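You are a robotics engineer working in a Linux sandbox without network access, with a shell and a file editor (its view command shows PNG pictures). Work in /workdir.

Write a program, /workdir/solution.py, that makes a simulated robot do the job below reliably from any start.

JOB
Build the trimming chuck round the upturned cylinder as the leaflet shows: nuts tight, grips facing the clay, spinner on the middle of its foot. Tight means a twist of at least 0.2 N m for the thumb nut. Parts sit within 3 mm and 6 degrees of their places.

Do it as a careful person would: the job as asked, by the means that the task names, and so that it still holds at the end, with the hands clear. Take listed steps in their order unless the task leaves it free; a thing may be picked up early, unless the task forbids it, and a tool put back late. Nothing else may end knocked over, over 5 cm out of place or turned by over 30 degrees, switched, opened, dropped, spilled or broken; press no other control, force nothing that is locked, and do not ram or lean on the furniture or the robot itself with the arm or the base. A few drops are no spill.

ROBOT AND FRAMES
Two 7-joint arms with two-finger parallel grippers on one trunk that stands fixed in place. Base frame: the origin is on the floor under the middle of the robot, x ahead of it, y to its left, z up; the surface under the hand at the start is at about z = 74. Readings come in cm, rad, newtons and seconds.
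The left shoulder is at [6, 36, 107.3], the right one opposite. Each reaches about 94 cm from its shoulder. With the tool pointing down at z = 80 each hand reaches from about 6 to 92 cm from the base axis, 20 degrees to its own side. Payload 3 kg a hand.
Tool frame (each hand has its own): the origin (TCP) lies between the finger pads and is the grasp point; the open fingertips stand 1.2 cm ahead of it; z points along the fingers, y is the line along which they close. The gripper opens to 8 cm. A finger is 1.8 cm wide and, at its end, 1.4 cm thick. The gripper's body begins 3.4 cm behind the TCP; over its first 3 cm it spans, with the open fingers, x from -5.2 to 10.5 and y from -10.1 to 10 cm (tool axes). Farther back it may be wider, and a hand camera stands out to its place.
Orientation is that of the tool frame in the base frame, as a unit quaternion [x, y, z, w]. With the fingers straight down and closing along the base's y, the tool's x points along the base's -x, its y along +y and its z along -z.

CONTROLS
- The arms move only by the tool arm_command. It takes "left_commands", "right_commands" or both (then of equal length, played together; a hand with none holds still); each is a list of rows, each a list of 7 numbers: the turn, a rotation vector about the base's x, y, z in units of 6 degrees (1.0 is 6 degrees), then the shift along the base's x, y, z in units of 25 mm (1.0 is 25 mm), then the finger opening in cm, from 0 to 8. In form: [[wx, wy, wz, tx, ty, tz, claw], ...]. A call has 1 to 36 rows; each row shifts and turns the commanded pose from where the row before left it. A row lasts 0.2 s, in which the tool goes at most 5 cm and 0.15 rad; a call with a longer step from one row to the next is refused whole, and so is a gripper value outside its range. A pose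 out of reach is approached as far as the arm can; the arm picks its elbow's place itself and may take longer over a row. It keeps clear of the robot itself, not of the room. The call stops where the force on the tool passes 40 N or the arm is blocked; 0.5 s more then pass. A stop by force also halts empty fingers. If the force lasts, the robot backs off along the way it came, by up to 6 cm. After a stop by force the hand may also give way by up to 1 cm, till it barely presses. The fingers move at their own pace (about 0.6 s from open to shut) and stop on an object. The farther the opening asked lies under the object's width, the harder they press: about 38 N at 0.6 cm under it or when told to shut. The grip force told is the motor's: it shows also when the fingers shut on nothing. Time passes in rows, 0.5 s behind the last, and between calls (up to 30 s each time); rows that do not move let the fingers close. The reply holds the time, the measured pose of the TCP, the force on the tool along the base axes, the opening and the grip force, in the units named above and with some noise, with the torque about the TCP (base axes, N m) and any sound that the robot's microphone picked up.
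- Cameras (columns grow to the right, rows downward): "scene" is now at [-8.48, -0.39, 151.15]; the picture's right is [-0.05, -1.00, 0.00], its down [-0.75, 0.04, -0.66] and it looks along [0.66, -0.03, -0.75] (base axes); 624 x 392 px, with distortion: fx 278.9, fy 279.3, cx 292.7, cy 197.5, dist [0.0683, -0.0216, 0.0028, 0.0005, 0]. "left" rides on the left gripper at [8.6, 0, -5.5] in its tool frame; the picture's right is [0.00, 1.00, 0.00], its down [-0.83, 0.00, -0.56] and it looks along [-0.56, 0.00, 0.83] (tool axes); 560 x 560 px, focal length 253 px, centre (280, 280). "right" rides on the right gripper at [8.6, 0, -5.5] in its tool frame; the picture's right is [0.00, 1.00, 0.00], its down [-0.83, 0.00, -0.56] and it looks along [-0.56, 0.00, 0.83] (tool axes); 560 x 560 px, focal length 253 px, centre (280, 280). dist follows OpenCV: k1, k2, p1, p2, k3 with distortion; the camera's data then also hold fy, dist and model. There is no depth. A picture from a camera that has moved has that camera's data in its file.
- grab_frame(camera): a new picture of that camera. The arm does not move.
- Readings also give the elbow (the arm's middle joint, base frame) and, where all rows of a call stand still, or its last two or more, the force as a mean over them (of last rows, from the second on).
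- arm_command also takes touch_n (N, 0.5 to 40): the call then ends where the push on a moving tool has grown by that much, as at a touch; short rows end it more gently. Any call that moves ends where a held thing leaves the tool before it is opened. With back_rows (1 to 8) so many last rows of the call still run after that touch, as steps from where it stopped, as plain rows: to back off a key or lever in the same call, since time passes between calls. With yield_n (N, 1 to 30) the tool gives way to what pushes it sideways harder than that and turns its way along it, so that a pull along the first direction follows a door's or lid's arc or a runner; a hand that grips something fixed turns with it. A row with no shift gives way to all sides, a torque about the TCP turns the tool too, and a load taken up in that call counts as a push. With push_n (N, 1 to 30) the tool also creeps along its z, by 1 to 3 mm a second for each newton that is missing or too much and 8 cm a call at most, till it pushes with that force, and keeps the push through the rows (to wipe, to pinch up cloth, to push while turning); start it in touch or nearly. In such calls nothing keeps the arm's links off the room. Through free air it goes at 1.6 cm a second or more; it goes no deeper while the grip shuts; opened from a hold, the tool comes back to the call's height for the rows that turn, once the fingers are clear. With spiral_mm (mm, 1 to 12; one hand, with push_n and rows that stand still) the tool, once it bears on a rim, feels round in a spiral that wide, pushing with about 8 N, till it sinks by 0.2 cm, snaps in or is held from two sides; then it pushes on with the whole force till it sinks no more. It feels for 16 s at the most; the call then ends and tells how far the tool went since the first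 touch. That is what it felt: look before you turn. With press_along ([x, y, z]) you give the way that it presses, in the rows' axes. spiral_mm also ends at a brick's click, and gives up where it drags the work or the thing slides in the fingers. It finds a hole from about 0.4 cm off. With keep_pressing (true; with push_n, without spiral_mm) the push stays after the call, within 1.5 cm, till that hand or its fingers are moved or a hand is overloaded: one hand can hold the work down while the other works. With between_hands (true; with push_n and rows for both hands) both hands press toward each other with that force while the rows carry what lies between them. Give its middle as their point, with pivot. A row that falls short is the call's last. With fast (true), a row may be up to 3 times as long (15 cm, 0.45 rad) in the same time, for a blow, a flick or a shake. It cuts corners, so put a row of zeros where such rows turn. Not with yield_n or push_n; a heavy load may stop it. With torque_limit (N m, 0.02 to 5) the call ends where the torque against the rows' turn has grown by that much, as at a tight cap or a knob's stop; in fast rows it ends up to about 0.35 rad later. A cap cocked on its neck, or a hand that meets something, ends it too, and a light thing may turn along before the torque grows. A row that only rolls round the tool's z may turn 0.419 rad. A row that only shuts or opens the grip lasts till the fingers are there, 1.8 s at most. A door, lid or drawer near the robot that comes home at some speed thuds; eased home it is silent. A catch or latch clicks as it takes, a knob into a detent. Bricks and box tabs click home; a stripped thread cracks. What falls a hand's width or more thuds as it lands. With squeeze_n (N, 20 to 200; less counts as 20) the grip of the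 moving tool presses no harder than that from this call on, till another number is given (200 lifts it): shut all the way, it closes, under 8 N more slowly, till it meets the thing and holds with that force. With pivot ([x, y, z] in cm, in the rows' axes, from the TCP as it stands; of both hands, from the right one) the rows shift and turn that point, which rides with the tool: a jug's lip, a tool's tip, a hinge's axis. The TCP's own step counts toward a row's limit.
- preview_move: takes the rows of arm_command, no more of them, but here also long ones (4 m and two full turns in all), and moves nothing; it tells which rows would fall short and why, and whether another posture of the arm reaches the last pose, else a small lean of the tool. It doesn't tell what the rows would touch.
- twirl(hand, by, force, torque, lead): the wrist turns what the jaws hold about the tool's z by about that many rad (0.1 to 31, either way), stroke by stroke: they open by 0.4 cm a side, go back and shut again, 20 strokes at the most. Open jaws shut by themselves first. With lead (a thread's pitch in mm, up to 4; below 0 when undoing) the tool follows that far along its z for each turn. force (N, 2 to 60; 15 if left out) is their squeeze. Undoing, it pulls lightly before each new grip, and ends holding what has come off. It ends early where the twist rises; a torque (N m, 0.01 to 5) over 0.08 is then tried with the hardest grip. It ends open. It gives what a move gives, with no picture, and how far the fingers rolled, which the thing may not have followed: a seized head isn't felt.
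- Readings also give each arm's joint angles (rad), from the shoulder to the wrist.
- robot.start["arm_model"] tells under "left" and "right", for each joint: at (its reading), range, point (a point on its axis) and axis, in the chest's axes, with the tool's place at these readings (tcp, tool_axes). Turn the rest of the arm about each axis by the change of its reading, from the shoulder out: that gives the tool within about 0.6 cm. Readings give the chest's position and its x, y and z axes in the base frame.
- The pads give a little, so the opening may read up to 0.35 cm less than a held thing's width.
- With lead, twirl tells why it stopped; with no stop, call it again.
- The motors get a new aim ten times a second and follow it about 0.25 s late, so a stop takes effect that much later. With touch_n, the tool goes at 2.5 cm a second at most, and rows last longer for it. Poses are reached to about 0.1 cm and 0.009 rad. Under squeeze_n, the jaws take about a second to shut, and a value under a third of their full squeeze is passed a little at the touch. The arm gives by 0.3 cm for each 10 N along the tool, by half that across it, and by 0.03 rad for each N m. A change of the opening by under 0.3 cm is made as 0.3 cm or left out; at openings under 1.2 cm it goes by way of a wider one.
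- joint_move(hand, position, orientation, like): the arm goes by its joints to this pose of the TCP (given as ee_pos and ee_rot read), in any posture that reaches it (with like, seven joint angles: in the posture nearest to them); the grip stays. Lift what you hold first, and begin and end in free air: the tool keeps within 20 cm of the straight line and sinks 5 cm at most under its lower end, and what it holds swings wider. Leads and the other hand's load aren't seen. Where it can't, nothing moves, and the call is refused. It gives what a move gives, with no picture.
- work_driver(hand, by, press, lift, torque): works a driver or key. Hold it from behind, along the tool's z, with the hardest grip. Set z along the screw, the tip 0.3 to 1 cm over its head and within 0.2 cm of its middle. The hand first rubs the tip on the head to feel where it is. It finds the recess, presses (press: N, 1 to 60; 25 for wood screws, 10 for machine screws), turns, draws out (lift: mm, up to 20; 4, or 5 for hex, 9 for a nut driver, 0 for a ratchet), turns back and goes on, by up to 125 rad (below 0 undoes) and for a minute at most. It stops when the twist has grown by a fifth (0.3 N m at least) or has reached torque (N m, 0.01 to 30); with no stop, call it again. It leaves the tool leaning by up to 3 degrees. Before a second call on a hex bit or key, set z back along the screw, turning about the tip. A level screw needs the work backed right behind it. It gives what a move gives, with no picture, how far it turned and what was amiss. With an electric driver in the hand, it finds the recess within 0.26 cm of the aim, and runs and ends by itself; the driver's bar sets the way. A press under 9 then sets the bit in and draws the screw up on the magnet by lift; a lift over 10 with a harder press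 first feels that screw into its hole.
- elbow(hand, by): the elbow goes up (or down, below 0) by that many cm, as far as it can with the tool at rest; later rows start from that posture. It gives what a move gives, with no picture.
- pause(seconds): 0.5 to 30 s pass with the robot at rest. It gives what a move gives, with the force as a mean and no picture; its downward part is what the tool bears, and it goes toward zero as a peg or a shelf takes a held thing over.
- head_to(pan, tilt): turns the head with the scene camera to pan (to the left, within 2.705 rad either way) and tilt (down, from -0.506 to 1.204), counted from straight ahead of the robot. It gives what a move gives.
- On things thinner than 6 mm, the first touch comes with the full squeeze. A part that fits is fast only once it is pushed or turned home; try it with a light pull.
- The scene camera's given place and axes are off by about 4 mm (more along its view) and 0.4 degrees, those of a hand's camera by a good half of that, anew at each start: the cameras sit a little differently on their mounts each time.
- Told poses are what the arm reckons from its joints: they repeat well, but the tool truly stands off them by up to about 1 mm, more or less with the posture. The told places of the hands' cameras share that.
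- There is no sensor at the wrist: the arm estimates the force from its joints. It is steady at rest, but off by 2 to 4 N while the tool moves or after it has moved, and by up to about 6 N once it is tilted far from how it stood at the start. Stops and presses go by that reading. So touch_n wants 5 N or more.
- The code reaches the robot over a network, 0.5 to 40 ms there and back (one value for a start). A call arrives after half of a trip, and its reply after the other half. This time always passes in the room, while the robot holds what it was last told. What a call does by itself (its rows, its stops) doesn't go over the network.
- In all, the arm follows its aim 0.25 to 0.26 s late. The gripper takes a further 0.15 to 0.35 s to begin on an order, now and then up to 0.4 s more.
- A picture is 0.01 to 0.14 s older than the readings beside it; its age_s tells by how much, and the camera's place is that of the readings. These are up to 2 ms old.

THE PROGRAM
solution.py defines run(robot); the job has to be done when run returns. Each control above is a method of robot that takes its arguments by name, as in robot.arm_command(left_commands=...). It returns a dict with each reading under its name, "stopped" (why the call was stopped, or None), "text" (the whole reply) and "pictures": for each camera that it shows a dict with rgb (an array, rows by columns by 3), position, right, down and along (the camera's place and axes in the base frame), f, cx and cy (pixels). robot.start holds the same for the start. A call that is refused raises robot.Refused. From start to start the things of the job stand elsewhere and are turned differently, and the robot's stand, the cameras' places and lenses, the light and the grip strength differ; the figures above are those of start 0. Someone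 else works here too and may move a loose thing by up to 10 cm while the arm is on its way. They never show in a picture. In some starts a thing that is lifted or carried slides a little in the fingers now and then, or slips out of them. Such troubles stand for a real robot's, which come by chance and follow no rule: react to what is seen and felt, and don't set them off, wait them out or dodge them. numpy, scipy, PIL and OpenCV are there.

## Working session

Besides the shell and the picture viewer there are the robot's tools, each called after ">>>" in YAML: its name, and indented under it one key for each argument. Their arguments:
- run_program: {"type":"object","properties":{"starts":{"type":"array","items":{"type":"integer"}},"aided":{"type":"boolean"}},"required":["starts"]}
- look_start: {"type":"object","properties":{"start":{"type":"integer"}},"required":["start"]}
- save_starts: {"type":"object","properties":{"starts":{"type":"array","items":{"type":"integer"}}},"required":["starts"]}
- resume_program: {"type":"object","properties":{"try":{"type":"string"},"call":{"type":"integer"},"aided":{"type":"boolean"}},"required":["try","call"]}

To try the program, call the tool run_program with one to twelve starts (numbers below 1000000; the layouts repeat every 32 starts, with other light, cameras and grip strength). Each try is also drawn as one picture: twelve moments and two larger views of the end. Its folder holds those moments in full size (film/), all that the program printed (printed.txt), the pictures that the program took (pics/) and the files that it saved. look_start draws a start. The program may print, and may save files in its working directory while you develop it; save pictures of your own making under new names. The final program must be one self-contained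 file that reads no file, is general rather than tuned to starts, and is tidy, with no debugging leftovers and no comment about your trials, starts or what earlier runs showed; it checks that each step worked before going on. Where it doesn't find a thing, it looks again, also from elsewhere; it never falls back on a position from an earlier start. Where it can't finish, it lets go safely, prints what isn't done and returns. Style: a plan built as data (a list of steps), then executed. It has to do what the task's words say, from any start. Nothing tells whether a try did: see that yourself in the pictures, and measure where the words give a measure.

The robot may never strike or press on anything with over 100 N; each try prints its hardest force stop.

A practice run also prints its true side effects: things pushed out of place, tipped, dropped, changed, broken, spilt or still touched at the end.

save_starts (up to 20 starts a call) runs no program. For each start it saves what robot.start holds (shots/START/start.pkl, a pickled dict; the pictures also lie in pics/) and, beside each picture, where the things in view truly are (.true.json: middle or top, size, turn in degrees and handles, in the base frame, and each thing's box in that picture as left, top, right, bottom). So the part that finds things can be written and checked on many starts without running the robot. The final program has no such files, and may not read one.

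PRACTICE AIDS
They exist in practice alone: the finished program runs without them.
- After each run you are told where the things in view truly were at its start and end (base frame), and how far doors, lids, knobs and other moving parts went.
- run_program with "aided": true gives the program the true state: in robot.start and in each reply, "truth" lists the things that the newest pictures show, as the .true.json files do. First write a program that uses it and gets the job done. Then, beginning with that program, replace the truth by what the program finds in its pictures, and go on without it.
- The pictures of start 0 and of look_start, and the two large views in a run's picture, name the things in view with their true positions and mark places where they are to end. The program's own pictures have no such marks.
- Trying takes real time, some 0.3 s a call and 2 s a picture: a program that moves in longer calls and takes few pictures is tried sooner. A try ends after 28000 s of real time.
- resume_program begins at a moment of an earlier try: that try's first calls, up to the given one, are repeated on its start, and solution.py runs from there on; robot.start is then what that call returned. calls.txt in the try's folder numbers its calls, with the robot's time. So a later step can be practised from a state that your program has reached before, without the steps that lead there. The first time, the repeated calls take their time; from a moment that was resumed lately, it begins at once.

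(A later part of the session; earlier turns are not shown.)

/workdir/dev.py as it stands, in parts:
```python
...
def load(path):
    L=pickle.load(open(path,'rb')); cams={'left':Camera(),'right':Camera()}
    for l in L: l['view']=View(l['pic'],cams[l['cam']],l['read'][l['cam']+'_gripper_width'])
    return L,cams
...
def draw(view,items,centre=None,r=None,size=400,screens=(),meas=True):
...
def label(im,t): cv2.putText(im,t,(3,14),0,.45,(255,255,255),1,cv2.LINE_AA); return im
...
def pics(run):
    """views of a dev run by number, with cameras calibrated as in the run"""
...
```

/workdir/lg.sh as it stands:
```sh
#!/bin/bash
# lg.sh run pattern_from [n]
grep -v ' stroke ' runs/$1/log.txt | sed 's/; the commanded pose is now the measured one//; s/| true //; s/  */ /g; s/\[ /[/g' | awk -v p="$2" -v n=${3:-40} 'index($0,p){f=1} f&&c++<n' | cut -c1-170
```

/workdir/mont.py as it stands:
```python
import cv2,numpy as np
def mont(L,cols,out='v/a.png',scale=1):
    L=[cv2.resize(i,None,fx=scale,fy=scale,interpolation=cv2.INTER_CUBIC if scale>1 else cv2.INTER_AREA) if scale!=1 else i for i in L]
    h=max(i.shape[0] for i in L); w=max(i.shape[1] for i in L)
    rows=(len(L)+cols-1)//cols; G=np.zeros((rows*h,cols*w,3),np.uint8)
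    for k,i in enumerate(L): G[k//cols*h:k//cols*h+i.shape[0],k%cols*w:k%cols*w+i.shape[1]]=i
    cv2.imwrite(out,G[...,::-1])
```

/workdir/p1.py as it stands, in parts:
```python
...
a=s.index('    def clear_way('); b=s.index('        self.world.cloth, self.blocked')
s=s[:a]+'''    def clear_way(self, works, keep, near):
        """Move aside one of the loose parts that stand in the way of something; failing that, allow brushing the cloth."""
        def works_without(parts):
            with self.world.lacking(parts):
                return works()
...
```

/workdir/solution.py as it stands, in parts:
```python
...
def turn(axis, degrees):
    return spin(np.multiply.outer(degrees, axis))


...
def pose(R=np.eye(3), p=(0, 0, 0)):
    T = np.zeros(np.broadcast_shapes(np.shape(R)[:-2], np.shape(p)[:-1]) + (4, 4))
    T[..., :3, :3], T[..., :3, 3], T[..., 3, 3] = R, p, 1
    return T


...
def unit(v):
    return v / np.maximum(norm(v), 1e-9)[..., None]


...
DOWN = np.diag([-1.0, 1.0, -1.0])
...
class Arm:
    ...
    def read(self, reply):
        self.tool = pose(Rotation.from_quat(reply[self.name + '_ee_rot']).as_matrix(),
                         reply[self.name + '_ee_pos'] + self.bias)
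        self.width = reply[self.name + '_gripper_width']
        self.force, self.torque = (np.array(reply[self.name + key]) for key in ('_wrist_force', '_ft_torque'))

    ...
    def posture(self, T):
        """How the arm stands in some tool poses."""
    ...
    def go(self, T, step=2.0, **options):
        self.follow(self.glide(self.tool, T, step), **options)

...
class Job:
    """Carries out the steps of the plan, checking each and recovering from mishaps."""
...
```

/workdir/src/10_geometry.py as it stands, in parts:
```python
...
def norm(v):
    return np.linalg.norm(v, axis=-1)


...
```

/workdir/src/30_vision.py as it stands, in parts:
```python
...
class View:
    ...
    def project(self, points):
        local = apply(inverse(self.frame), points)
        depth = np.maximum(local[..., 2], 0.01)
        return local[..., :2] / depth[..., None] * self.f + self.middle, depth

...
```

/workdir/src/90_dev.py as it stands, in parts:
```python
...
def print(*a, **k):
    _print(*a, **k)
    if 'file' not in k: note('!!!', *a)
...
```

```bash
cd /workdir; for r in 026_start5 026_start6; do echo "#### $r"; ./lg.sh $r 'flip' 70; done
```

```text
#### 026_start5
[66s c38 p16] ===== flip slider 0 
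[66s c38 p16] flip slider 0 slider err [-0.01 -0.02 -0.07] yaw 0/0.0 tilt 0/0
[92s c40 p17] follow slider 0.82 0.07 0.08 slider err [-0.06 -0.02 -0.02] yaw 0/0.0 tilt 0/0
[92s c40 p17] move slider left False 15.1 lean 24 False open 8.0 
[104s c42 p18] follow slider 0.78 0.06 0.06 slider err [-0.03 0.01 -0.07] yaw 1/0.0 tilt 0/0
[114s c49 p18] gripped 7.19 [0.2 -0.2 1.2] 
[114s c49 p18] !!! flip slider: the fingers did not close on the slider as they should 
[118s c52 p18] flip slider 0 slider err [-0.03 0.01 -0.07] yaw 1/0.0 tilt 0/0
[120s c54 p19] follow slider 0.81 0.08 0.04 slider err [0.02 0.04 -0.02] yaw 1/0.0 tilt 0/0
[120s c54 p19] move slider left False 15.5 lean 24 False open 8.0 
[136s c56 p20] follow slider 0.76 0.08 0.08 slider err [0.04 0. -0.09] yaw 1/0.0 tilt 0/0
[146s c63 p20] gripped 7.18 [-2.6 0.7 -0.1] 
[146s c63 p20] !!! flip slider: the fingers did not close on the slider as they should 
[150s c66 p20] flip slider 0 slider err [0.04 0. -0.09] yaw 1/0.0 tilt 0/0
[152s c68 p21] follow slider 0.82 0.25 1.32 slider err [-0.06 -0.02 -0.02] yaw 2/2.0 tilt 0/0
[152s c68 p21] move slider left False 16.7 lean 24 False open 8.0 
[166s c70 p22] follow slider 0.77 0.05 0.06 slider err [-0.04 -0. -0.06] yaw 2/2.0 tilt 0/0
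[176s c77 p22] gripped 7.18 [-0.7 -0.4 0. ] 
[176s c77 p22] !!! flip slider: the fingers did not close on the slider as they should 
[180s c80 p22] flip slider 0 slider err [-0.04 -0. -0.06] yaw 2/2.0 tilt 0/0
[182s c82 p23] follow slider 0.79 0.07 0.15 slider err [0.04 0.05 -0.02] yaw 2/1.0 tilt 0/0
[182s c82 p23] move slider left False 18.5 lean 40 False open 8.0 
[196s c84 p24] follow slider 0.78 0.04 0.11 slider err [0.06 0.08 -0.01] yaw 2/1.0 tilt 0/0
[206s c91 p24] gripped 7.18 [-1.2 1.1 0.7] 
[206s c91 p24] !!! flip slider: the fingers did not close on the slider as they should 
[210s c94 p24] flip slider 0 slider err [0.06 0.08 -0.01] yaw 2/1.0 tilt 0/0
[212s c96 p25] follow slider 0.86 0.06 0.13 slider err [0.02 0.05 -0.02] yaw 2/1.0 tilt 0/0
[212s c96 p25] move slider left False 19.0 lean 40 False open 8.0 
[231s c98 p26] follow slider 0.35 0.31 1.4 slider err [-0.04 -0.11 -0.27] yaw 2/1.0 tilt 1/0
[231s c98 p26] !!! flip slider: the slider is not where it was 
[238s c102 p27] flip slider 0 slider err [-0.03 -0.07 -0.02] yaw 2/1.0 tilt 0/0
[240s c104 p28] follow slider 0.8 0.02 0.05 slider err [-0.05 -0.06 -0.02] yaw 2/1.0 tilt 0/0
[240s c104 p28] move slider left False 18.6 lean 40 False open 8.0 
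[254s c106 p29] follow slider 0.68 0.06 0.06 slider err [0.01 -0.09 -0. ] yaw 2/1.0 tilt 0/0
[264s c113 p29] gripped 7.18 [0.9 0. 1.6] 
[264s c113 p29] !!! flip slider: the fingers did not close on the slider as they should 
[268s c116 p29] flip slider 0 slider err [0.01 -0.09 -0. ] yaw 2/1.0 tilt 0/0
[272s c118 p30] follow slider 0.82 0.05 0.31 slider err [-0.03 -0.06 -0.02] yaw 1/1.0 tilt 0/0
[272s c118 p30] move slider left False 17.5 lean 24 False open 8.0 
[284s c120 p31] follow slider 0.78 0.04 0.08 slider err [-0.01 -0.05 -0.05] yaw 1/1.0 tilt 0/0
[294s c127 p31] gripped 7.18 [-0.3 -0.7 0. ] 
[294s c127 p31] !!! flip slider: the fingers did not close on the slider as they should 
[299s c130 p31] flip slider 0 slider err [-0.01 -0.05 -0.05] yaw 1/1.0 tilt 0/0
[301s c132 p32] follow slider 0.82 0.28 0.89 slider err [-0.05 -0.06 -0.02] yaw 2/2.0 tilt 0/0
[301s c132 p32] move slider left False 18.1 lean 16 False open 8.0 
[317s c134 p33] follow slider 0.82 0.09 0.04 slider err [-0.02 -0.01 -0.09] yaw 2/2.0 tilt 0/0
[327s c141 p33] gripped 7.07 [-1. 0.7 0.7] 
[327s c142 p34] record -0.16 -0.21 [-0.14 0.01 0.07] [0.48 -1.39 -0.39] slider err [0.01 -0.03 -0.09] yaw -28/2.0 tilt 0/0
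[329s c143 p34] set down 57 [41.1 3.36 76.19] 
[342s c149 p34] flip slider 1 cushion err [-6.81 22.48 0.78] yaw 60/-91.0 tilt 90/0
[345s c151 p35] follow slider 0.83 0.39 179.99 slider err [-0. -0.04 -0.02] yaw 71/71.0 tilt 90/90
[345s c151 p35] move slider left False 8.5 lean 24 False open 8.0 
[365s c153 p36] follow slider 0.79 0.07 179.98 slider err [0.05 -0.04 -0.08] yaw 71/71.0 tilt 90/90
[365s c153 p36] move slider left False 8.6 lean 24 False open 8.0 
[384s c155 p37] follow slider 0.8 0.01 0.28 slider err [0.06 -0.04 -0.07] yaw 72/71.0 tilt 90/90
[394s c162 p37] gripped 6.76 [1.1 0.8 -0.3] 
[394s c163 p38] record 0.72 0.38 [-0. -0.01 -0. ] [0.74 0.11 -0.38] slider err [0.02 -0.03 -0.08] yaw 71/71.0 tilt 90/90
[396s c164 p38] set down 51 [40.74 3.58 75.89] 
[409s c170 p38] flip slider 3 slider err [-0.12 -0.28 -0.4 ] yaw 60/71.0 tilt 180/90
[412s c172 p39] ===== forget () 
[412s c172 p39] ===== find the parts () 
[454s c200 p51] mount right [0.05 0.18 -0.04] [0.11 0.09 0.01] plate err [-0. 0.06 -0.53] yaw 5/-85.0 tilt 0/0
[479s c209 p55] mount left [-0. -0.18 -0.15] [-0.03 -0.04 0.02] plate err [0.01 -0.05 -0.57] yaw 5/-85.0 tilt 0/0
[479s c209 p55] survey 15 
[479s c209 p55] ===== right slider 0 
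[479s c209 p55] have slider 0 slider err [-0.12 0.05 -0.01] yaw 83/83.0 tilt 0/0
[479s c209 p55] have slider 0 slider err [0.2 -0.01 -0.15] yaw 61/62.0 tilt 1/180
[479s c209 p55] have slider 0 slider err [-0.02 -0.02 -0.2 ] yaw 99/99.0 tilt 13/13
[499s c210 p55] !!! t 499 calls 210 pics 55 real 648 cpu 166 elbow -46.8 
#### 026_start6
[67s c38 p16] ===== flip nut 0 
[67s c38 p16] flip nut 0 nut err [0.22 -0.25 0.04] yaw 27/75.0 tilt 0/0
[89s c40 p17] follow nut 0.88 0.26 5.82 nut err [-0.01 -0.14 0.04] yaw 21/75.0 tilt 0/0
[89s c40 p17] move nut left False 12.4 lean 24 False open 4.3 
[110s c42 p18] follow nut 0.67 0.15 1.07 nut err [0.07 -0.09 -0.07] yaw -15/75.0 tilt 1/0
[119s c49 p18] gripped 2.44 [0.3 -1.2 -1.7] 
[119s c50 p19] record 0.74 0.54 [0.15 -0.02 -0.04] [0.36 3.37 -0.63] nut err [0.05 -0.11 -0.17] yaw 21/75.0 tilt 1/0
[121s c51 p19] set down 51 [41.06 7.42 75.8 ] 
[134s c57 p19] flip nut 1 cushion err [-1.81 13.79 0.72] yaw 62/36.0 tilt 90/0
[137s c59 p20] follow nut 1.02 0.57 2.3 nut err [-0.05 -0.05 0.02] yaw 60/60.0 tilt 90/90
[137s c59 p20] move nut left False 10.2 lean 24 False open 5.5 
[163s c61 p21] follow nut 0.87 0.02 0.73 nut err [-0.06 -0.05 0.01] yaw 61/60.0 tilt 90/90
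[172s c68 p21] gripped 2.51 [-0.3 -1.5 -0.9] 
[172s c69 p22] record 0.39 0.16 [-0.2 -0. 0.23] [0.03 9.06 0.07] nut err [-0.04 -0.01 -0.09] yaw 60/60.0 tilt 90/90
[174s c70 p22] set down 42 [40.72 7.59 75.79] 
[186s c75 p22] flip nut 2 nut err [-0.21 0.52 -0.56] yaw 78/60.0 tilt 180/90
[188s c77 p23] ===== forget () 
[188s c77 p23] ===== find the parts () 
[229s c105 p35] mount right [-0.11 0.01 0.08] [0.23 -0.09 -0.11] plate err [0.02 0.01 -0.51] yaw 2/-88.0 tilt 0/0
[255s c114 p39] mount left [-0.22 0.1 0.49] [0.18 0.01 0.01] plate err [-0.01 -0.03 -0.56] yaw 3/-88.0 tilt 0/0
[255s c114 p39] survey 15 
[255s c114 p39] ===== right nut 0 
[255s c114 p39] have nut 0 nut err [0.03 -0.03 -0.29] yaw 1/25.0 tilt 2/0
[255s c114 p39] have nut 2 nut err [0.13 -0.05 0.03] yaw -9/5.0 tilt 180/180
[255s c114 p39] have nut 0 nut err [0. -0.19 0.04] yaw 26/-101.0 tilt 0/0
[278s c117 p40] follow nut 1.09 0.19 3.85 nut err [-0.06 -0.04 0.04] yaw -13/5.0 tilt 180/180
[278s c117 p40] move nut right False 12.2 lean 24 False open 4.3 
[291s c119 p41] follow nut 0.9 0.06 0.38 nut err [-0.01 -0.07 0.02] yaw -12/5.0 tilt 180/180
[301s c126 p41] gripped 2.44 [-0.2 0.3 0.1] 
[301s c127 p42] record 1.0 0.28 [0.08 0.02 0.1 ] [0.23 2.43 0.11] nut err [0.06 -0.05 -0.08] yaw -12/5.0 tilt 180/180
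[303s c128 p42] set down 51 [40.97 8.54 75.84] 
[316s c134 p42] have nut 0 nut err [0.03 -0.03 -0.29] yaw 1/25.0 tilt 2/0
[316s c134 p42] have nut 0 nut err [0. -0.19 0.04] yaw 26/-101.0 tilt 0/0
[316s c134 p42] have nut 1 nut err [-0.17 0.07 0.42] yaw -58/5.0 tilt 90/180
[319s c136 p43] follow nut 1.0 0.56 2.55 nut err [-0.01 -0.07 0.02] yaw -60/-60.0 tilt 90/90
[319s c136 p43] move nut right False 9.6 lean 24 False open 5.5 
[329s c138 p44] follow nut 0.87 0.01 0.24 nut err [-0.01 -0.07 0.01] yaw -60/-60.0 tilt 90/90
[338s c145 p44] gripped 2.51 [-1.1 0.8 -0.5] 
[338s c146 p45] record 0.11 0.07 [0.09 -0.01 0.05] [-0.03 2.41 0.07] nut err [-0.01 -0.07 0.01] yaw -59/-60.0 tilt 90/90
[340s c147 p45] set down 45 [40.39 8.68 75.89] 
[353s c153 p45] have nut 0 nut err [0.03 -0.03 -0.29] yaw 1/25.0 tilt 2/0
[353s c153 p45] have nut 0 nut err [0. -0.19 0.04] yaw 26/-101.0 tilt 0/0
[353s c153 p45] have nut 0 nut err [-0.13 -0.62 -0.46] yaw -12/-60.0 tilt 0/90
[356s c154 p45] !!! t 356 calls 154 pics 45 real 496 cpu 109 elbow -40.9 
```

```bash
cd /workdir; for r in 026_start11 026_start12; do echo "#### $r"; ./lg.sh $r 'flip' 60; done
```

```text
#### 026_start11
[67s c38 p16] ===== flip grip 0 
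[67s c38 p16] flip grip 0 grip err [0.13 0.1 -0.03] yaw 103/103.0 tilt 0/0
[92s c41 p17] follow grip 0.92 0.17 0.26 grip err [0.07 -0.05 -0.02] yaw 103/103.0 tilt 0/0
[92s c41 p17] move grip right False 12.2 lean 24 False open 5.6 
[124s c43 p18] follow grip 0.86 0.02 0.15 grip err [0.07 -0.07 -0.02] yaw 103/103.0 tilt 0/0
[135s c50 p18] gripped 3.53 [-0.3 0.2 -1.2] 
[135s c51 p19] record 0.59 0.11 [-0.03 -0.04 0.07] [-0.44 -0.04 0.02] grip err [0.07 0.05 -0.02] yaw 103/103.0 tilt 0/0
[136s c52 p19] set down 48 [40.55 5.03 75.81] 
[150s c58 p19] flip grip 1 grip err [-12.3 5.66 0.18] yaw 150/103.0 tilt 90/0
[152s c60 p20] follow grip 0.81 0.51 0.12 grip err [0.18 -0.02 -0.02] yaw 150/150.0 tilt 90/90
[152s c60 p20] move grip right False 8.2 lean 24 False open 5.6 
[164s c62 p21] follow grip 0.73 0.05 0.25 grip err [0.18 -0.02 -0.07] yaw 150/150.0 tilt 90/90
[172s c68 p21] gripped 3.55 [-0.1 -1.5 2.5] 
[172s c69 p22] record 0.62 0.19 [-0.16 -0.08 0.27] [-0.13 5.05 -0.33] grip err [0.08 -0.02 -0.07] yaw 149/149.0 tilt 90/90
[174s c70 p22] set down 51 [40.36 4.78 75.84] 
[187s c76 p22] flip grip 4 grip err [-0.18 -0.43 -0.22] yaw 150/149.0 tilt 180/90
[190s c78 p23] ===== forget () 
[190s c78 p23] ===== find the parts () 
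[201s c85 p25] STOP stopped in row 7 (right hand): the arm was blocked (forearm on something outside) 
[201s c85 p25] !!! find the parts: the right arm did not get there: stopped in row 7 (right hand): the arm was blocked (forearm on something outside) 
[203s c87 p25] STOP stopped in row 2 (right hand): the arm was blocked (forearm on something outside) 
[203s c87 p25] !!! find the parts: the right arm did not get there: stopped in row 2 (right hand): the arm was blocked (forearm on something outside) 
[205s c89 p25] STOP stopped in row 2 (right hand): the arm was blocked (forearm on something outside) 
[205s c89 p25] !!! find the parts: the right arm did not get there: stopped in row 2 (right hand): the arm was blocked (forearm on something outside) 
[206s c91 p25] STOP stopped in row 2 (right hand): the arm was blocked 
[206s c91 p25] !!! find the parts: the right arm did not get there: stopped in row 2 (right hand): the arm was blocked 
[246s c120 p37] mount right [0.24 -0.25 0.01] [-0.06 -0.33 -0.02] plate err [0.14 0.03 -0.53] yaw 1/-89.0 tilt 0/0
[271s c129 p41] mount left [-0.28 0.08 0.21] [-0.01 -0.14 0.07] plate err [0.03 0.09 -0.56] yaw 1/-89.0 tilt 0/0
[271s c129 p41] survey 15 
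[271s c129 p41] ===== right grip 0 
[271s c129 p41] have grip 0 grip err [-0.04 0.15 -0.19] yaw -147/-146.0 tilt 1/0
[271s c129 p41] have grip 4 grip err [0.05 0.08 -0.03] yaw 149/149.0 tilt 180/180
[271s c129 p41] have grip 0 grip err [0.16 0.04 -0.25] yaw 0/1.0 tilt 0/0
[299s c132 p42] follow grip 1.08 0.08 0.3 grip err [0.08 0. -0.02] yaw 149/149.0 tilt 180/180
[299s c132 p42] move grip right False 12.1 lean 24 False open 5.6 
[332s c134 p43] follow grip 0.94 0.08 0.05 grip err [0.12 -0.01 -0.08] yaw 149/149.0 tilt 180/180
[342s c141 p43] gripped 3.52 [-1.1 -2. 1. ] 
[342s c142 p44] record 0.51 0.11 [-0.09 -0.01 0.14] [0.27 1.15 -0.15] grip err [0.02 -0.01 -0.08] yaw 149/149.0 tilt 180/180
[344s c143 p44] set down 48 [40.6 5.05 75.81] 
[356s c148 p44] have grip 0 grip err [-0.04 0.15 -0.19] yaw -147/-146.0 tilt 1/0
[356s c148 p44] have grip 0 grip err [0.16 0.04 -0.25] yaw 0/1.0 tilt 0/0
[356s c148 p44] have grip 2 grip err [-0.07 -0.37 0.18] yaw 150/149.0 tilt 90/180
[359s c150 p45] follow grip 0.82 0.46 0.33 grip err [0.05 -0.07 -0.02] yaw 150/150.0 tilt 90/90
[359s c150 p45] move grip right False 8.2 lean 24 False open 5.6 
[370s c152 p46] follow grip 0.69 0.03 0.18 grip err [0.04 -0.06 -0.05] yaw 150/150.0 tilt 90/90
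[380s c159 p46] gripped 3.55 [-0.8 -1.6 1.5] 
[380s c160 p47] record 0.6 -0.12 [-0.32 -0.04 0.5 ] [-0.06 5. -0.23] grip err [0.01 -0.04 -0.05] yaw 150/150.0 tilt 90/90
[382s c161 p47] set down 51 [40.37 4.73 75.83] 
[394s c166 p47] have grip 0 grip err [-0.04 0.15 -0.19] yaw -147/-146.0 tilt 1/0
[394s c166 p47] have grip 0 grip err [0.16 0.04 -0.25] yaw 0/1.0 tilt 0/0
[394s c166 p47] have grip 0 grip err [-0.25 -0.48 -0.22] yaw 150/150.0 tilt 0/90
[398s c167 p47] !!! t 398 calls 167 pics 47 real 571 cpu 144 elbow -42.0 
#### 026_start12
[67s c38 p16] ===== flip spinner 0 
[67s c38 p16] flip spinner 0 spinner err [-0.07 0.04 -0.21] yaw -3/-90.0 tilt 1/0
[93s c41 p17] follow spinner 0.81 0.21 4.47 spinner err [0.04 0.05 -0.39] yaw -1/-90.0 tilt 3/0
[93s c41 p17] move spinner right False 14.4 lean 32 False open 5.54 
[110s c43 p18] follow spinner 0.72 0.35 3.26 spinner err [-0.12 0.05 -0.08] yaw -1/-90.0 tilt 0/0
[110s c43 p18] move spinner right False 12.5 lean 32 False open 5.54 
[114s c45 p19] follow spinner 0.7 0.25 2.12 spinner err [-0.32 0.11 -0.21] yaw 1/-90.0 tilt 1/0
[124s c52 p19] gripped 3.58 [-1.2 2. 0. ] 
[124s c53 p20] record 0.13 -0.18 [-0.03 -0.01 0.04] [0.46 2.1 -0.33] spinner err [-0.32 0.13 -0.21] yaw 1/-90.0 tilt 0/1
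[126s c54 p20] set down 51 [40.64 5.12 76.13] 
[140s c60 p20] flip spinner 1 grip err [-12.04 -10.62 0.86] yaw -30/-91.0 tilt 90/0
[142s c62 p21] follow spinner 0.55 0.74 176.3 spinner err [-0.12 -0.03 -0.3 ] yaw -29/149.0 tilt 86/95
[142s c62 p21] move spinner right False 11.4 lean 32 False open 5.54 
[173s c64 p22] follow spinner 0.59 0.24 179.21 spinner err [-0.13 -0.03 -0.06] yaw 151/149.0 tilt 93/95
[173s c64 p22] move spinner right False 11.0 lean 32 False open 5.54 
[204s c66 p23] follow spinner 0.5 0.02 1.05 spinner err [-0.12 -0.01 -0.04] yaw 141/149.0 tilt 94/95
[214s c73 p23] gripped 3.65 [0.9 1.6 0.5] 
[214s c74 p24] record 0.42 0.29 [-0.13 0.02 0.15] [0.09 -3.46 0.15] spinner err [-0.12 -0.02 -0.04] yaw 142/149.0 tilt 93/95
[216s c75 p24] set down 48 [40.59 4.98 75.92] 
[230s c81 p24] flip spinner 2 spinner err [-0.74 -0.22 -1.1 ] yaw 75/149.0 tilt 180/95
[232s c83 p25] ===== forget () 
[232s c83 p25] ===== find the parts () 
[274s c111 p37] mount right [0.07 -0.06 0.09] [0.09 0.02 -0.01] plate err [-0.06 0.03 -0.53] yaw -4/-94.0 tilt 0/0
[299s c120 p41] mount left [-0.19 -0.06 0.04] [0.13 -0.05 -0.13] plate err [0. -0.02 -0.56] yaw -4/-94.0 tilt 0/0
[299s c120 p41] survey 15 
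[299s c120 p41] ===== right spinner 0 
[299s c120 p41] have spinner 0 spinner err [-0.12 -0.08 -0.04] yaw -1/118.0 tilt 0/180
[320s c121 p41] !!! t 320 calls 121 pics 41 real 443 cpu 111 elbow -42.6 
```

```bash
cd /workdir; ls runs/026_start11 runs/026_start11/film; sed -n 78,92p runs/026_start11/calls.txt | cut -c1-250; cat dev.py
```

```text
runs/026_start11:
calls.txt
film
film.png
log.txt
pics
pics.pkl
printed.txt
solution.py

runs/026_start11/film:
00_0s.png
01_17s.png
02_32s.png
03_56s.png
04_124s.png
05_150s.png
06_172s.png
07_205s.png
08_243s.png
09_296s.png
10_349s.png
11_398s.png
78 190.3 s grab_frame
79 193.5 s arm_command
80 194.4 s arm_command
81 197.1 s arm_command
82 197.1 s grab_frame
83 199.2 s arm_command
84 199.2 s grab_frame
85 201.2 s arm_command
86 202.2 s pause
87 202.9 s arm_command
88 203.9 s pause
89 204.6 s arm_command
90 205.6 s pause
91 206.4 s arm_command
92 207.4 s pause
import glob,pickle,json,time,sys,os
for f in sorted(glob.glob('/workdir/src/[0-8]*.py')): exec(compile(open(f).read(),f,'exec'))
from mont import mont
def note(*a,**k): pass
np.set_printoptions(precision=2,suppress=True,linewidth=200)
def load(path):
    L=pickle.load(open(path,'rb')); cams={'left':Camera(),'right':Camera()}
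    for l in L: l['view']=View(l['pic'],cams[l['cam']],l['read'][l['cam']+'_gripper_width'])
    return L,cams
def truth(L): return list({(t['name'],tuple(t['centre'])):t for l in L for t in l['truth']}.values())
def draw(view,items,centre=None,r=None,size=400,screens=(),meas=True):
    if centre is None: c=np.array([279.5,279.5]); r=280
    else:
        c,z=view.project(np.array(centre)); r=r*view.f/z
    k=size/(2*r); M=np.array([[k,0,size/2-k*c[0]],[0,k,size/2-k*c[1]]])
    im=cv2.warpAffine(view.rgb,M,(size,size),flags=cv2.INTER_CUBIC).clip(0,255).astype(np.uint8)
    for shape,T in items:
        e=trace(shape,T,view,screens)
        if len(e.points)==0: continue
        for p,o,s in zip(e.pixels,e.outline,e.sort):
            q=(M[:,:2]@p+M[:,2])*16; cv2.circle(im,(int(q[0]),int(q[1])),14,(0,255,0) if o else (255,0,255) if s>1 else (0,255,255),-1,cv2.LINE_AA,4)
    return im
def label(im,t): cv2.putText(im,t,(3,14),0,.45,(255,255,255),1,cv2.LINE_AA); return im
SH=dict(slider=SLIDER,nut=NUT,rod=ROD,grip=GRIP,spinner=SPINNER,cushion=CUSHION,cyl=CYLINDER)
def kind_of(n): return ([k for k in SH if k in n]+[None])[0]
def calibrated(f):
    L,cams=load(f); t=[t for t in truth(L) if 'plate' in t['name']][0]; P={}
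    for h in cams:
        V=[l['view'] for l in L if l['cam']==h and l['tag'] in('plate','stud')]
        if V: P[h]=calibrate(cams[h],pose(turn(Z,t['yaw']+90),t['centre'][:2]+[TABLE+PLATE_HEIGHT]),V)
    return L,cams,P
def truth_of(s):
    seen={}
    for c in ['scene','left','right']:
        for t in json.load(open(f'shots/{s}/pics/000_{c}.true.json'))['things']: seen[(t['name'],tuple(t['centre']))]=t
    return list(seen.values())
def fake_world(TR):
    w=World(); pl=[t for t in TR if 'plate' in t['name']][0]
    TR=list(TR)
    if sum('rod' in t['name'] for t in TR)<3:
        b=max([t for t in TR if 'board' in t['name']],key=lambda t:t['centre'][1]); r=[t for t in TR if 'rod' in t['name']][0]; TR.remove(r); B=pose(turn(Z,wrap(r['yaw'],90)),b['centre'][:2]+[74.9])
        TR+=[dict(r,centre=list((B@q)[:3,3])) for q in ROD_SLOTS]
    rods=sorted([np.array(t['centre']) for t in TR if 'rod' in t['name']],key=lambda p:p[1])
    yaw=bearing(rods[2]-rods[0])-90; B=pose(turn(Z,yaw),rods[1])@pose(p=(-10,0,-3))
    lx=min((66,71),key=lambda v:abs(v-B[0,3])); ly=B[1,3]-26.5
    w.boards=BOARD.at(B)+BOARD.at(pose(p=(lx,ly-26.5,74.9))); w.furniture=[s.at(B) for s in [RACK]+PEGS]+LEAFLET.at(pose(p=(lx+25.5,ly,74)))
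    w.leaflet=w.furniture[-1]; w.walls=[box((lx+34.5,300),(-300,300),(0,300),berth=(1,3)),box((-100,300),(-300,ly-70),(0,300),berth=(1,4))]
    w.cloth=[Solid(circle(10,73,12)+[lx-1,ly+56,0],circle(7,79,12)+[lx-1,ly+56,0],berth=(-1.2,1))]
    w.set_plate(pose(turn(Z,pl['yaw']+90),pl['centre'][:2]+[TABLE+PLATE_HEIGHT]))
    for t in TR:
        k=[KINDS[n] for n in KINDS if n in t['name'] and 'board' not in t['name']]
        if not k: continue
        k=k[0]; c=np.array(t['centre']); R=turn(Z,t['yaw']+(18 if k.name=='nut' else 0))
        if t['tilt']>60: R=R@turn(X,90)
        elif t['tilt']:
            a=circle(k.shape.radius,0,48); h=w.ground(c+a); e=unit(np.cross((h-h.mean())@a,Z)); R=turn(e,t['tilt'])@R
        w.parts.append(Part(k,pose(R,c)))
    return w
def pics(run):
    """views of a dev run by number, with cameras calibrated as in the run"""
    L={}; cams={'left':Camera(),'right':Camera()}
    with open(f'runs/{run}/pics.pkl','rb') as f:
        while True:
            try: d=pickle.load(f)
            except EOFError: break
            L[d['n']]=d
    for l in open(f'runs/{run}/log.txt'):
        w=l.replace('[',' ').replace(']',' ').split()
        if len(w)>10 and w[3]=='mount' and w[4] in cams: v=np.array(w[5:11],float); cams[w[4]].mount=pose(spin(v[3:]),v[:3])
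    for n in range(1,9): View(L[n]['pic'],cams[L[n]['cam']],8)
    def view(n): 
        v=View(L[n]['pic'],cams[L[n]['cam']],L[n]['width']); v.truth=L[n]['truth']; return v
    view.count=len(L)
    return view
def surveyed(run):
    """world as after the survey of a dev run"""
    V=pics(run); views=[V(k) for k in range(1,17)]; w=World(); w.find_fixtures(views[:8]); w.find_boards(views)
    w.parts=[Part(KINDS['rod'],s) for s in w.slots]
    for name in ('cylinder','slider','grip','cushion','nut','spinner'): w.search(KINDS[name],views)
    arms=[Arm(None,'right'),Arm(None,'left')]
    for a in arms: a.tool=a.parking; a.width=8
    return w,Planner(w,arms),V
```

View /workdir/runs/026_start11/film/07_205s.png

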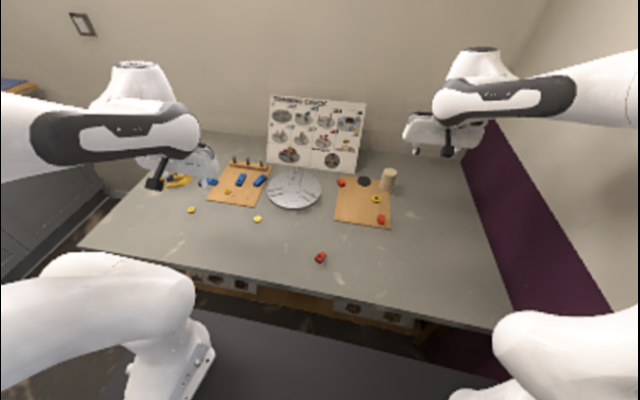

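```bash
cd /workdir; for r in runs/02[2-6]_start*; do e=$(grep -o 'elbow .*' $r/printed.txt | tail -1); p=$(grep -m1 'mount right' $r/log.txt | sed 's/.*| //' | cut -c1-40); echo "$r $e $p"; done 2>/dev/null | head -50; python3 - <<'E'
import pickle
s=pickle.load(open('shots/11/start.pkl','rb'))
for j in s['arm_model']['right']['joints'] if isinstance(s['arm_model']['right'],dict) and 'joints' in s['arm_model']['right'] else [s['arm_model']['right']]: print(j)
E
```

```text
runs/022_start13 elbow -40.59 true plate err [ 0.05  0.09 -0.43] yaw -
runs/022_start14 elbow -42.71 true plate err [-0.03 -0.03 -0.45] yaw -
runs/022_start7 elbow -40.3 true plate err [ 0.01 -0.03 -0.51] yaw -
runs/023_start16 elbow -37.59 at [78.26  3.25 76.1 ] yaw -3 tilt 0
runs/023_start17 elbow -43.81 at [71.41  1.33 76.19] yaw -0 tilt 1
runs/023_start18 elbow -49.19 at [67.93 -3.81 76.28] yaw -1 tilt 0
runs/023_start19 elbow -46.09 at [63.66  3.02 76.11] yaw -1 tilt 0
runs/024_start15 elbow -37.72 true plate err [-0.06  0.02 -0.39] yaw -
runs/024_start16 elbow -37.6 true plate err [ 0.03 -0.08 -0.46] yaw -
runs/024_start7 elbow -37.01 true plate err [ 0.06 -0.02 -0.47] yaw -
runs/025_start20 elbow -40.3 at [72.32  9.58 76.1 ] yaw 3 tilt 0
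runs/025_start21 elbow -54.8 at [66.65  2.15 76.2 ] yaw 4 tilt 0
runs/025_start22 elbow -48.22 at [71.09  9.19 76.17] yaw -4 tilt 0
runs/025_start23 elbow -43.8 at [70.42  3.72 76.27] yaw 2 tilt 1
runs/025_start24 elbow -45.6 at [65.02  1.97 76.18] yaw 5 tilt 0
runs/025_start25 elbow -44.81 at [63.89  7.41 76.2 ] yaw -3 tilt 1
runs/025_start26 elbow -56.5 at [68.35  0.9  76.19] yaw 0 tilt 0
runs/025_start27 elbow -36.81 at [70.92 13.34 76.23] yaw -8 tilt 0
runs/025_start28 elbow -39.8 at [63.25 14.32 76.17] yaw -2 tilt 0
runs/025_start29 elbow -45.0 at [70.96 -3.55 76.15] yaw 5 tilt 0
runs/025_start30 elbow -47.61 at [65.24  9.99 76.28] yaw -1 tilt 0
runs/025_start31 elbow -46.11 at [65.55  8.05 76.22] yaw -0 tilt 0
runs/026_start11 elbow -42.0 true plate err [ 0.19  0.   -0.46] yaw 1
runs/026_start12 elbow -42.6 true plate err [-0.05  0.   -0.51] yaw -
runs/026_start5 elbow -46.8 true plate err [ 0.01  0.03 -0.5 ] yaw 5
runs/026_start6 elbow -40.9 true plate err [ 0.03  0.01 -0.46] yaw 2
{'at': [0.34383, 0.15167, 0.09564, 1.8497, -0.01658, 1.14005, 0.44419], 'range': [[-2.86234, 2.86234], [-1.72788, 1.72788], [-2.86234, 2.86234], [0.10472, 3.03687], [-2.86234, 2.86234], [-0.57596, 3.12414], [-3.64774, 2.07694]], 'point': [[6.0, -36.0, 0.0], [6.0, -36.0, 0.0], [10.49, -34.39, 31.24], [17.87, -30.91, 30.0], [52.54, -14.53, 21.49], [52.54, -14.53, 21.49], [60.49, -10.74, 10.8]], 'axis': [[0.0, 0.0, 1.0], [-0.337, 0.9415, 0.0], [0.1422, 0.0509, 0.9885], [-0.4243, 0.9054, 0.0144], [0.8206, 0.3912, -0.4167], [-0.4306, 0.9026, -0.0006], [0.0011, -0.0002, -1.0]], 'slides': [False, False, False, False, False, False, False], 'tcp': [60.51, -10.75, 0.8], 'tool_axes': [[-1.0, -0.0009, -0.0011], [-0.0009, 1.0, -0.0002], [0.0011, -0.0002, -1.0]]}
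```

```bash
cd /workdir; cp solution.py /tmp/flip_solution.py; cat > /tmp/exp.py <<'E'
def run(robot):
    job = Job(robot); arm = job.arms[0]
    def show(tag):
        r = robot.pause(seconds=0.5); arm.read(r)
        S = arm.shoulder; W = arm.posture(arm.tool).wrist; E = np.array(r['right_elbow'])
        line = unit(W - S); aside = unit(np.cross(Z, line)); up = np.cross(line, aside)
        print(tag, np.round(arm.tool[:3, 3]), 'elbow', E, 'swivel', round(np.degrees(np.arctan2((E - S) @ aside, (E - S) @ up))), r['right_joint angles'], [k for k in r if 'right' in k] if tag == 'a' else '')
    show('a')
    r = robot.elbow(hand='right', by=15); print(r['text'][:400])
    show('b')
    for p in [(68, -31, 103), (42, -31, 105), (56, -22, 104)]:
        try: arm.go(pose(DOWN, p), 4)
        except Trouble as e: print(e)
        show('c')
    for T in [pose(turn(Z, 90) @ DOWN, (50, 0, 95)), pose(turn(X, 45) @ DOWN, (42, 5, 92)), pose(DOWN, (56, -22, 104)), pose(turn(X, -45) @ DOWN, (42, 5, 92)), pose(DOWN, (56, -22, 104)), pose(turn(Z, -100) @ DOWN, (50, 0, 95)), pose(DOWN, (56, -22, 104))]:
        try: arm.go(T, 4)
        except Trouble as e: print(e)
        show('d')
E
(for f in src/[0-8]*.py; do cat $f; echo; done; echo "def note(*a,**k): pass"; cat /tmp/exp.py) > solution.py; python3 -m py_compile solution.py
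```

```text
(no output)
```

>>> resume_program:
  try: "026_start11"
  call: 84

```text
start 11: the program ran to its end; ended at 252 s after 26 calls; force stops 0; side effects: none; picture: runs/027_start11/film.png
truly, at the start (base frame, cm): chuck plate middle [70.2, 20.5, 76.6], turned -89.0 degrees; chuck slider middle [67.6, 57.1, 75.5], turned 71.0 degrees; chuck rod middle [81.0, 51.0, 77.9], turned -90.0 degrees; rubber grip middle [78.2, 1.5, 75.9], turned -146.0 degrees; chuck slider middle [71.0, 44.5, 75.8], turned 0.0 degrees; chuck rod middle [81.0, 44.5, 77.9], turned -90.0 degrees; rubber grip middle [60.3, -15.3, 75.9], turned 1.0 degrees; chuck slider middle [72.1, 36.3, 75.8], turned 162.0 degrees; chuck rod middle [81.0, 38.0, 77.9], turned -90.0 degrees; rubber grip middle [52.3, -1.6, 75.0], turned 103.0 degrees; rim cushion middle [81.7, -8.3, 75.4], turned -161.0 degrees; leather-hard cylinder middle [80.3, -17.4, 79.1], turned -91.0 degrees; trimming spinner middle [71.5, -13.5, 75.6], turned -90.0 degrees; thumb nut middle [51.5, 30.6, 74.7], turned 83.0 degrees; thumb nut middle [62.8, 47.3, 75.6], turned 5.0 degrees; thumb nut middle [50.6, 57.3, 74.7], turned 170.0 degrees
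truly, at the end (base frame, cm): chuck plate middle [70.2, 20.5, 76.6], turned -89.0 degrees; chuck slider middle [67.6, 57.1, 75.5], turned 71.0 degrees; chuck rod middle [81.0, 51.0, 77.9], turned -90.0 degrees; rubber grip middle [78.2, 1.5, 75.9], turned -146.0 degrees; chuck slider middle [71.0, 44.5, 75.8], turned 0.0 degrees; chuck rod middle [81.0, 44.5, 77.9], turned -90.0 degrees; rubber grip middle [60.3, -15.3, 75.9], turned 1.0 degrees; chuck slider middle [72.1, 36.3, 75.8], turned 162.0 degrees; chuck rod middle [81.0, 38.0, 77.9], turned -90.0 degrees; rubber grip middle [40.0, 4.4, 75.0], turned 149.0 degrees; rim cushion middle [81.7, -8.3, 75.4], turned -161.0 degrees; leather-hard cylinder middle [80.3, -17.4, 79.1], turned -91.0 degrees; trimming spinner middle [71.5, -13.5, 75.6], turned -90.0 degrees; thumb nut middle [51.5, 30.6, 74.7], turned 83.0 degrees; thumb nut middle [62.8, 47.3, 75.6], turned 5.0 degrees; thumb nut middle [50.6, 57.3, 74.7], turned 170.0 degrees
a [ 66.  -4. 103.] elbow [ 29.69 -34.89 129.8 ] swivel -32 [-0.239, 0.639, 0.942, 1.55, -0.529, 1.227, 0.791] ['right_ee_pos', 'right_ee_rot', 'right_wrist_force', 'right_mean force', 'right_ft_torque', 'right_gripper_width', 'right_finger_force', 'right_joint angles', 'right_elbow']
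t: 202.9
left_ee_pos: [37.0, 42.0, 105.08]
left_ee_rot: [0.001, 1.0, 0.002, 0.002]
left_wrist_force: [-0.1, 0.6, -0.9]
left_ft_torque: [-0.08, 0.07, 0.12]
left_gripper_width: 8.0
left_finger_force: 0.1
left_joint angles: [0.042, -0.756, -0.222, 2.787, -0.175, 1.098, -0.044]
left_elbow: [-9.68, 38.5, 135.81]
right_ee_pos: [65.89, -3.99, 103.03]
right_ee_rot: [0.0, 1.0, 0.001, -0.004]
right_wrist_fo
b [ 66.  -4. 103.] elbow [ 25.7  -28.48 132.21] swivel -8 [0.25, 0.454, 0.291, 1.566, -0.134, 1.148, 0.569] 
c [ 68. -31. 103.] elbow [ 22.02 -35.71 135.79] swivel -3 [-0.063, 0.258, 0.157, 1.843, -0.049, 1.038, 0.106] 
c [ 42. -31. 105.] elbow [ -3.81 -34.6  138.4 ] swivel 5 [-0.019, -0.56, 0.15, 2.667, 0.094, 1.03, 0.061] 
c [ 56. -22. 104.] elbow [ 12.2  -33.79 139.29] swivel 1 [0.0, -0.054, 0.271, 2.215, 0.019, 0.979, 0.26] 
d [50. -0. 95.] elbow [ 19.39 -29.2  136.3 ] swivel -7 [0.213, 0.237, 0.485, 2.122, -0.155, 0.817, -0.773] 
d [42.  5. 92.] elbow [ 18.5  -29.81 136.8 ] swivel -6 [0.017, 0.227, 0.813, 2.379, 1.529, 0.368, -0.646] 
d [ 56. -22. 104.] elbow [ 12.31 -33.4  139.2 ] swivel 2 [-0.244, -0.056, 0.51, 2.21, 0.038, 0.986, 0.25] 
d [42.  5. 92.] elbow [ 26.3  -20.08 127.4 ] swivel -27 [0.464, 0.696, 0.672, 1.627, -0.7, 1.763, 1.337] 
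d [ 56. -22. 104.] elbow [ 12.19 -33.31 139.21] swivel 2 [-0.319, -0.056, 0.586, 2.206, 0.033, 0.986, 0.243] 
d [50.  0. 95.] elbow [ 22.8  -32.99 135.2 ] swivel -19 [-0.23, 0.361, 0.955, 2.112, -0.403, 0.855, -3.569] 
d [ 56. -22. 104.] elbow [ 12.3  -33.3  139.22] swivel 2 [-0.283, -0.054, 0.55, 2.206, 0.031, 0.984, 0.246]
```

```bash
cd /workdir; rm -f v/a.png; cat > z1.py <<'E'
exec(open('dev.py').read())
ims=[]
for run,ns,name in (('026_start12',[17,18,19,25],'spinner'),('026_start5',[17,18,39,35],'slider')):
    V=pics(run)
    for n in ns:
        v=V(n); ts=[t for t in v.truth if name in t['name']]
        t=min(ts,key=lambda t:norm(v.project(np.array(t['centre']))[0]-[280,300]))
        ims.append(label(draw(v,[],t['centre'],4.5,330),f"{n} tilt {t['tilt']}"))
mont(ims,4,'v/a.png') if False else cv2.imwrite('v/a.png',np.vstack([np.hstack(ims[:4]),np.hstack(ims[4:])])[...,::-1])
E
python3 z1.py
```

```text
(no output)
```

View /workdir/v/a.png

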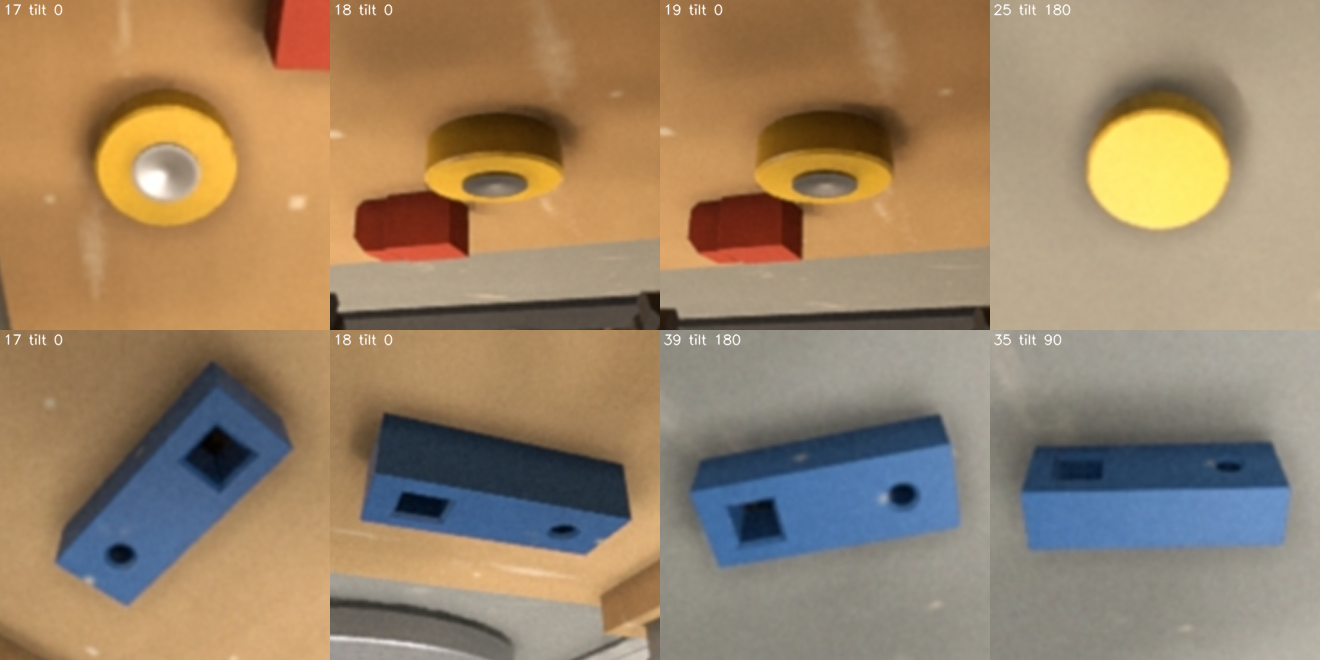

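```bash
cd /workdir; ls v | head -50; ls runs | head -30; grep -l -i leaflet runs/00*/solution.py 2>/dev/null | head
```

```text
a.png
b.png
c.png
o1
o2
prof
002_start1
003_start0
004_start0
005_start2
006_start2
007_start2
008_start2
009_start2
010_start2
011_start2
012_start0
012_start1
012_start3
012_start4
012_start5
012_start7
013_start15
013_start6
014_start15
014_start6
015_start6
016_start6
017_start6
018_start10
018_start13
018_start2
018_start3
018_start4
018_start6
018_start7
```

```bash
cd /workdir; ls runs/002_start1/pics runs/003_start0/pics runs/004_start0/pics | head -60; rm -f v/a.png; cat > z2.py <<'E'
exec(open('dev.py').read())
import glob
best=[]
for f in glob.glob('runs/00[234]_*/pics/*.json'):
    if 'true' in f: continue
    d=json.load(open(f)); 
    try: p=np.array(d['position']); a=np.array(d['along']); best.append((round(a[0],2),list(p.round()),f))
    except Exception as e: pass
for b in sorted(best,reverse=True)[:12]: print(b)
E
python3 z2.py
```

```text
runs/002_start1/pics:
000_left.json
000_left.png
000_right.json
000_right.png
000_scene.json
000_scene.png

runs/003_start0/pics:
000_left.json
000_left.png
000_right.json
000_right.png
000_scene.json
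000_scene.png
002_left.json
002_left.png
004_left.json
004_left.png
006_left.json
006_left.png
009_left.json
009_left.png
011_left.json
011_left.png
013_left.json
013_left.png
015_left.json
015_left.png
018_left.json
018_left.png

runs/004_start0/pics:
000_left.json
000_left.png
000_right.json
000_right.png
000_scene.json
000_scene.png
002_left.json
002_left.png
004_left.json
004_left.png
007_left.json
007_left.png
009_left.json
009_left.png
011_left.json
011_left.png
013_left.json
013_left.png
015_left.json
015_left.png
017_left.json
017_left.png
020_left.json
020_left.png
022_left.json
022_left.png
024_left.json
(np.float64(0.96), [np.float64(70.0), np.float64(9.0), np.float64(101.0)], 'runs/003_start0/pics/006_left.json')
(np.float64(0.96), [np.float64(70.0), np.float64(9.0), np.float64(92.0)], 'runs/003_start0/pics/013_left.json')
(np.float64(0.96), [np.float64(70.0), np.float64(-5.0), np.float64(101.0)], 'runs/003_start0/pics/009_left.json')
(np.float64(0.96), [np.float64(70.0), np.float64(-5.0), np.float64(92.0)], 'runs/003_start0/pics/011_left.json')
(np.float64(0.96), [np.float64(66.0), np.float64(2.0), np.float64(97.0)], 'runs/003_start0/pics/004_left.json')
(np.float64(0.94), [np.float64(83.0), np.float64(13.0), np.float64(99.0)], 'runs/004_start0/pics/007_left.json')
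(np.float64(0.94), [np.float64(83.0), np.float64(12.0), np.float64(99.0)], 'runs/004_start0/pics/009_left.json')
(np.float64(0.94), [np.float64(83.0), np.float64(11.0), np.float64(98.0)], 'runs/004_start0/pics/011_left.json')
(np.float64(0.94), [np.float64(83.0), np.float64(10.0), np.float64(98.0)], 'runs/004_start0/pics/013_left.json')
(np.float64(0.94), [np.float64(82.0), np.float64(9.0), np.float64(93.0)], 'runs/004_start0/pics/015_left.json')
(np.float64(0.94), [np.float64(80.0), np.float64(9.0), np.float64(87.0)], 'runs/004_start0/pics/022_left.json')
(np.float64(0.94), [np.float64(80.0), np.float64(4.0), np.float64(87.0)], 'runs/004_start0/pics/024_left.json')
```

```bash
cd /workdir; python3 - <<'E'
import cv2,numpy as np
a=[cv2.imread(f'runs/004_start0/pics/{n}_left.png') for n in ('007','015')]
cv2.imwrite('v/a.png',np.hstack([cv2.resize(i,None,fx=1.4,fy=1.4,interpolation=cv2.INTER_CUBIC) for i in a]))
E
```

```text
(no output)
```

View /workdir/v/a.png

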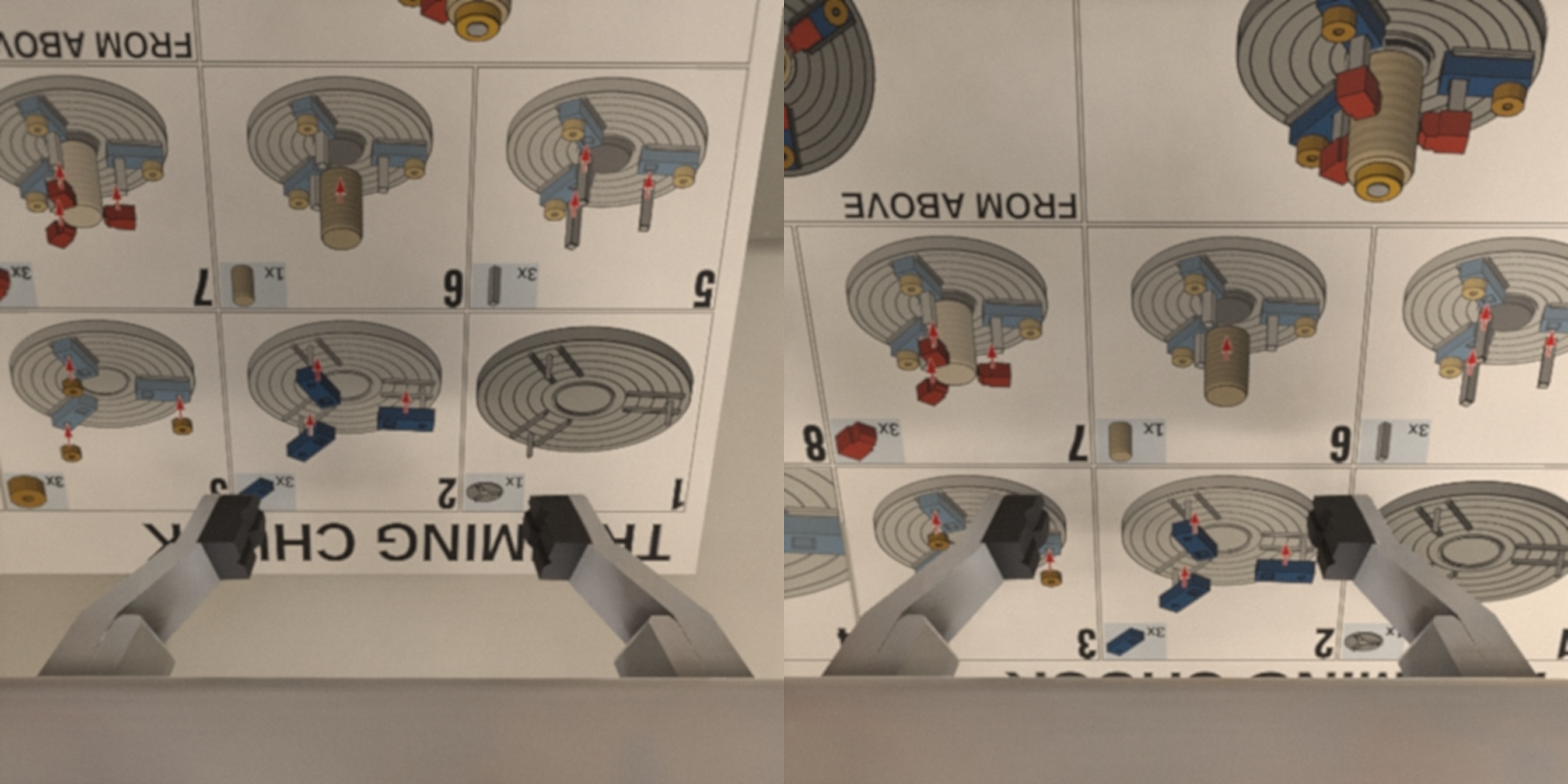

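```bash
cd /workdir; rm -f v/a.png; cat > z1.py <<'E'
exec(open('dev.py').read())
ims=[]
V=pics('026_start5')
for n in [17,19,21,39,35,36]:
    v=V(n); ts=[t for t in v.truth if 'slider' in t['name']]
    t=min(ts,key=lambda t:norm(v.project(np.array(t['centre']))[0]-[280,300]))
    im=draw(v,[],t['centre'],4.0,520); im=(255*(im/255.)**0.6).astype(np.uint8)
    ims.append(label(im,f"{n} tilt {t['tilt']}"))
cv2.imwrite('v/a.png',np.vstack([np.hstack(ims[:3]),np.hstack(ims[3:])])[...,::-1])
E
python3 z1.py
```

```text
(no output)
```

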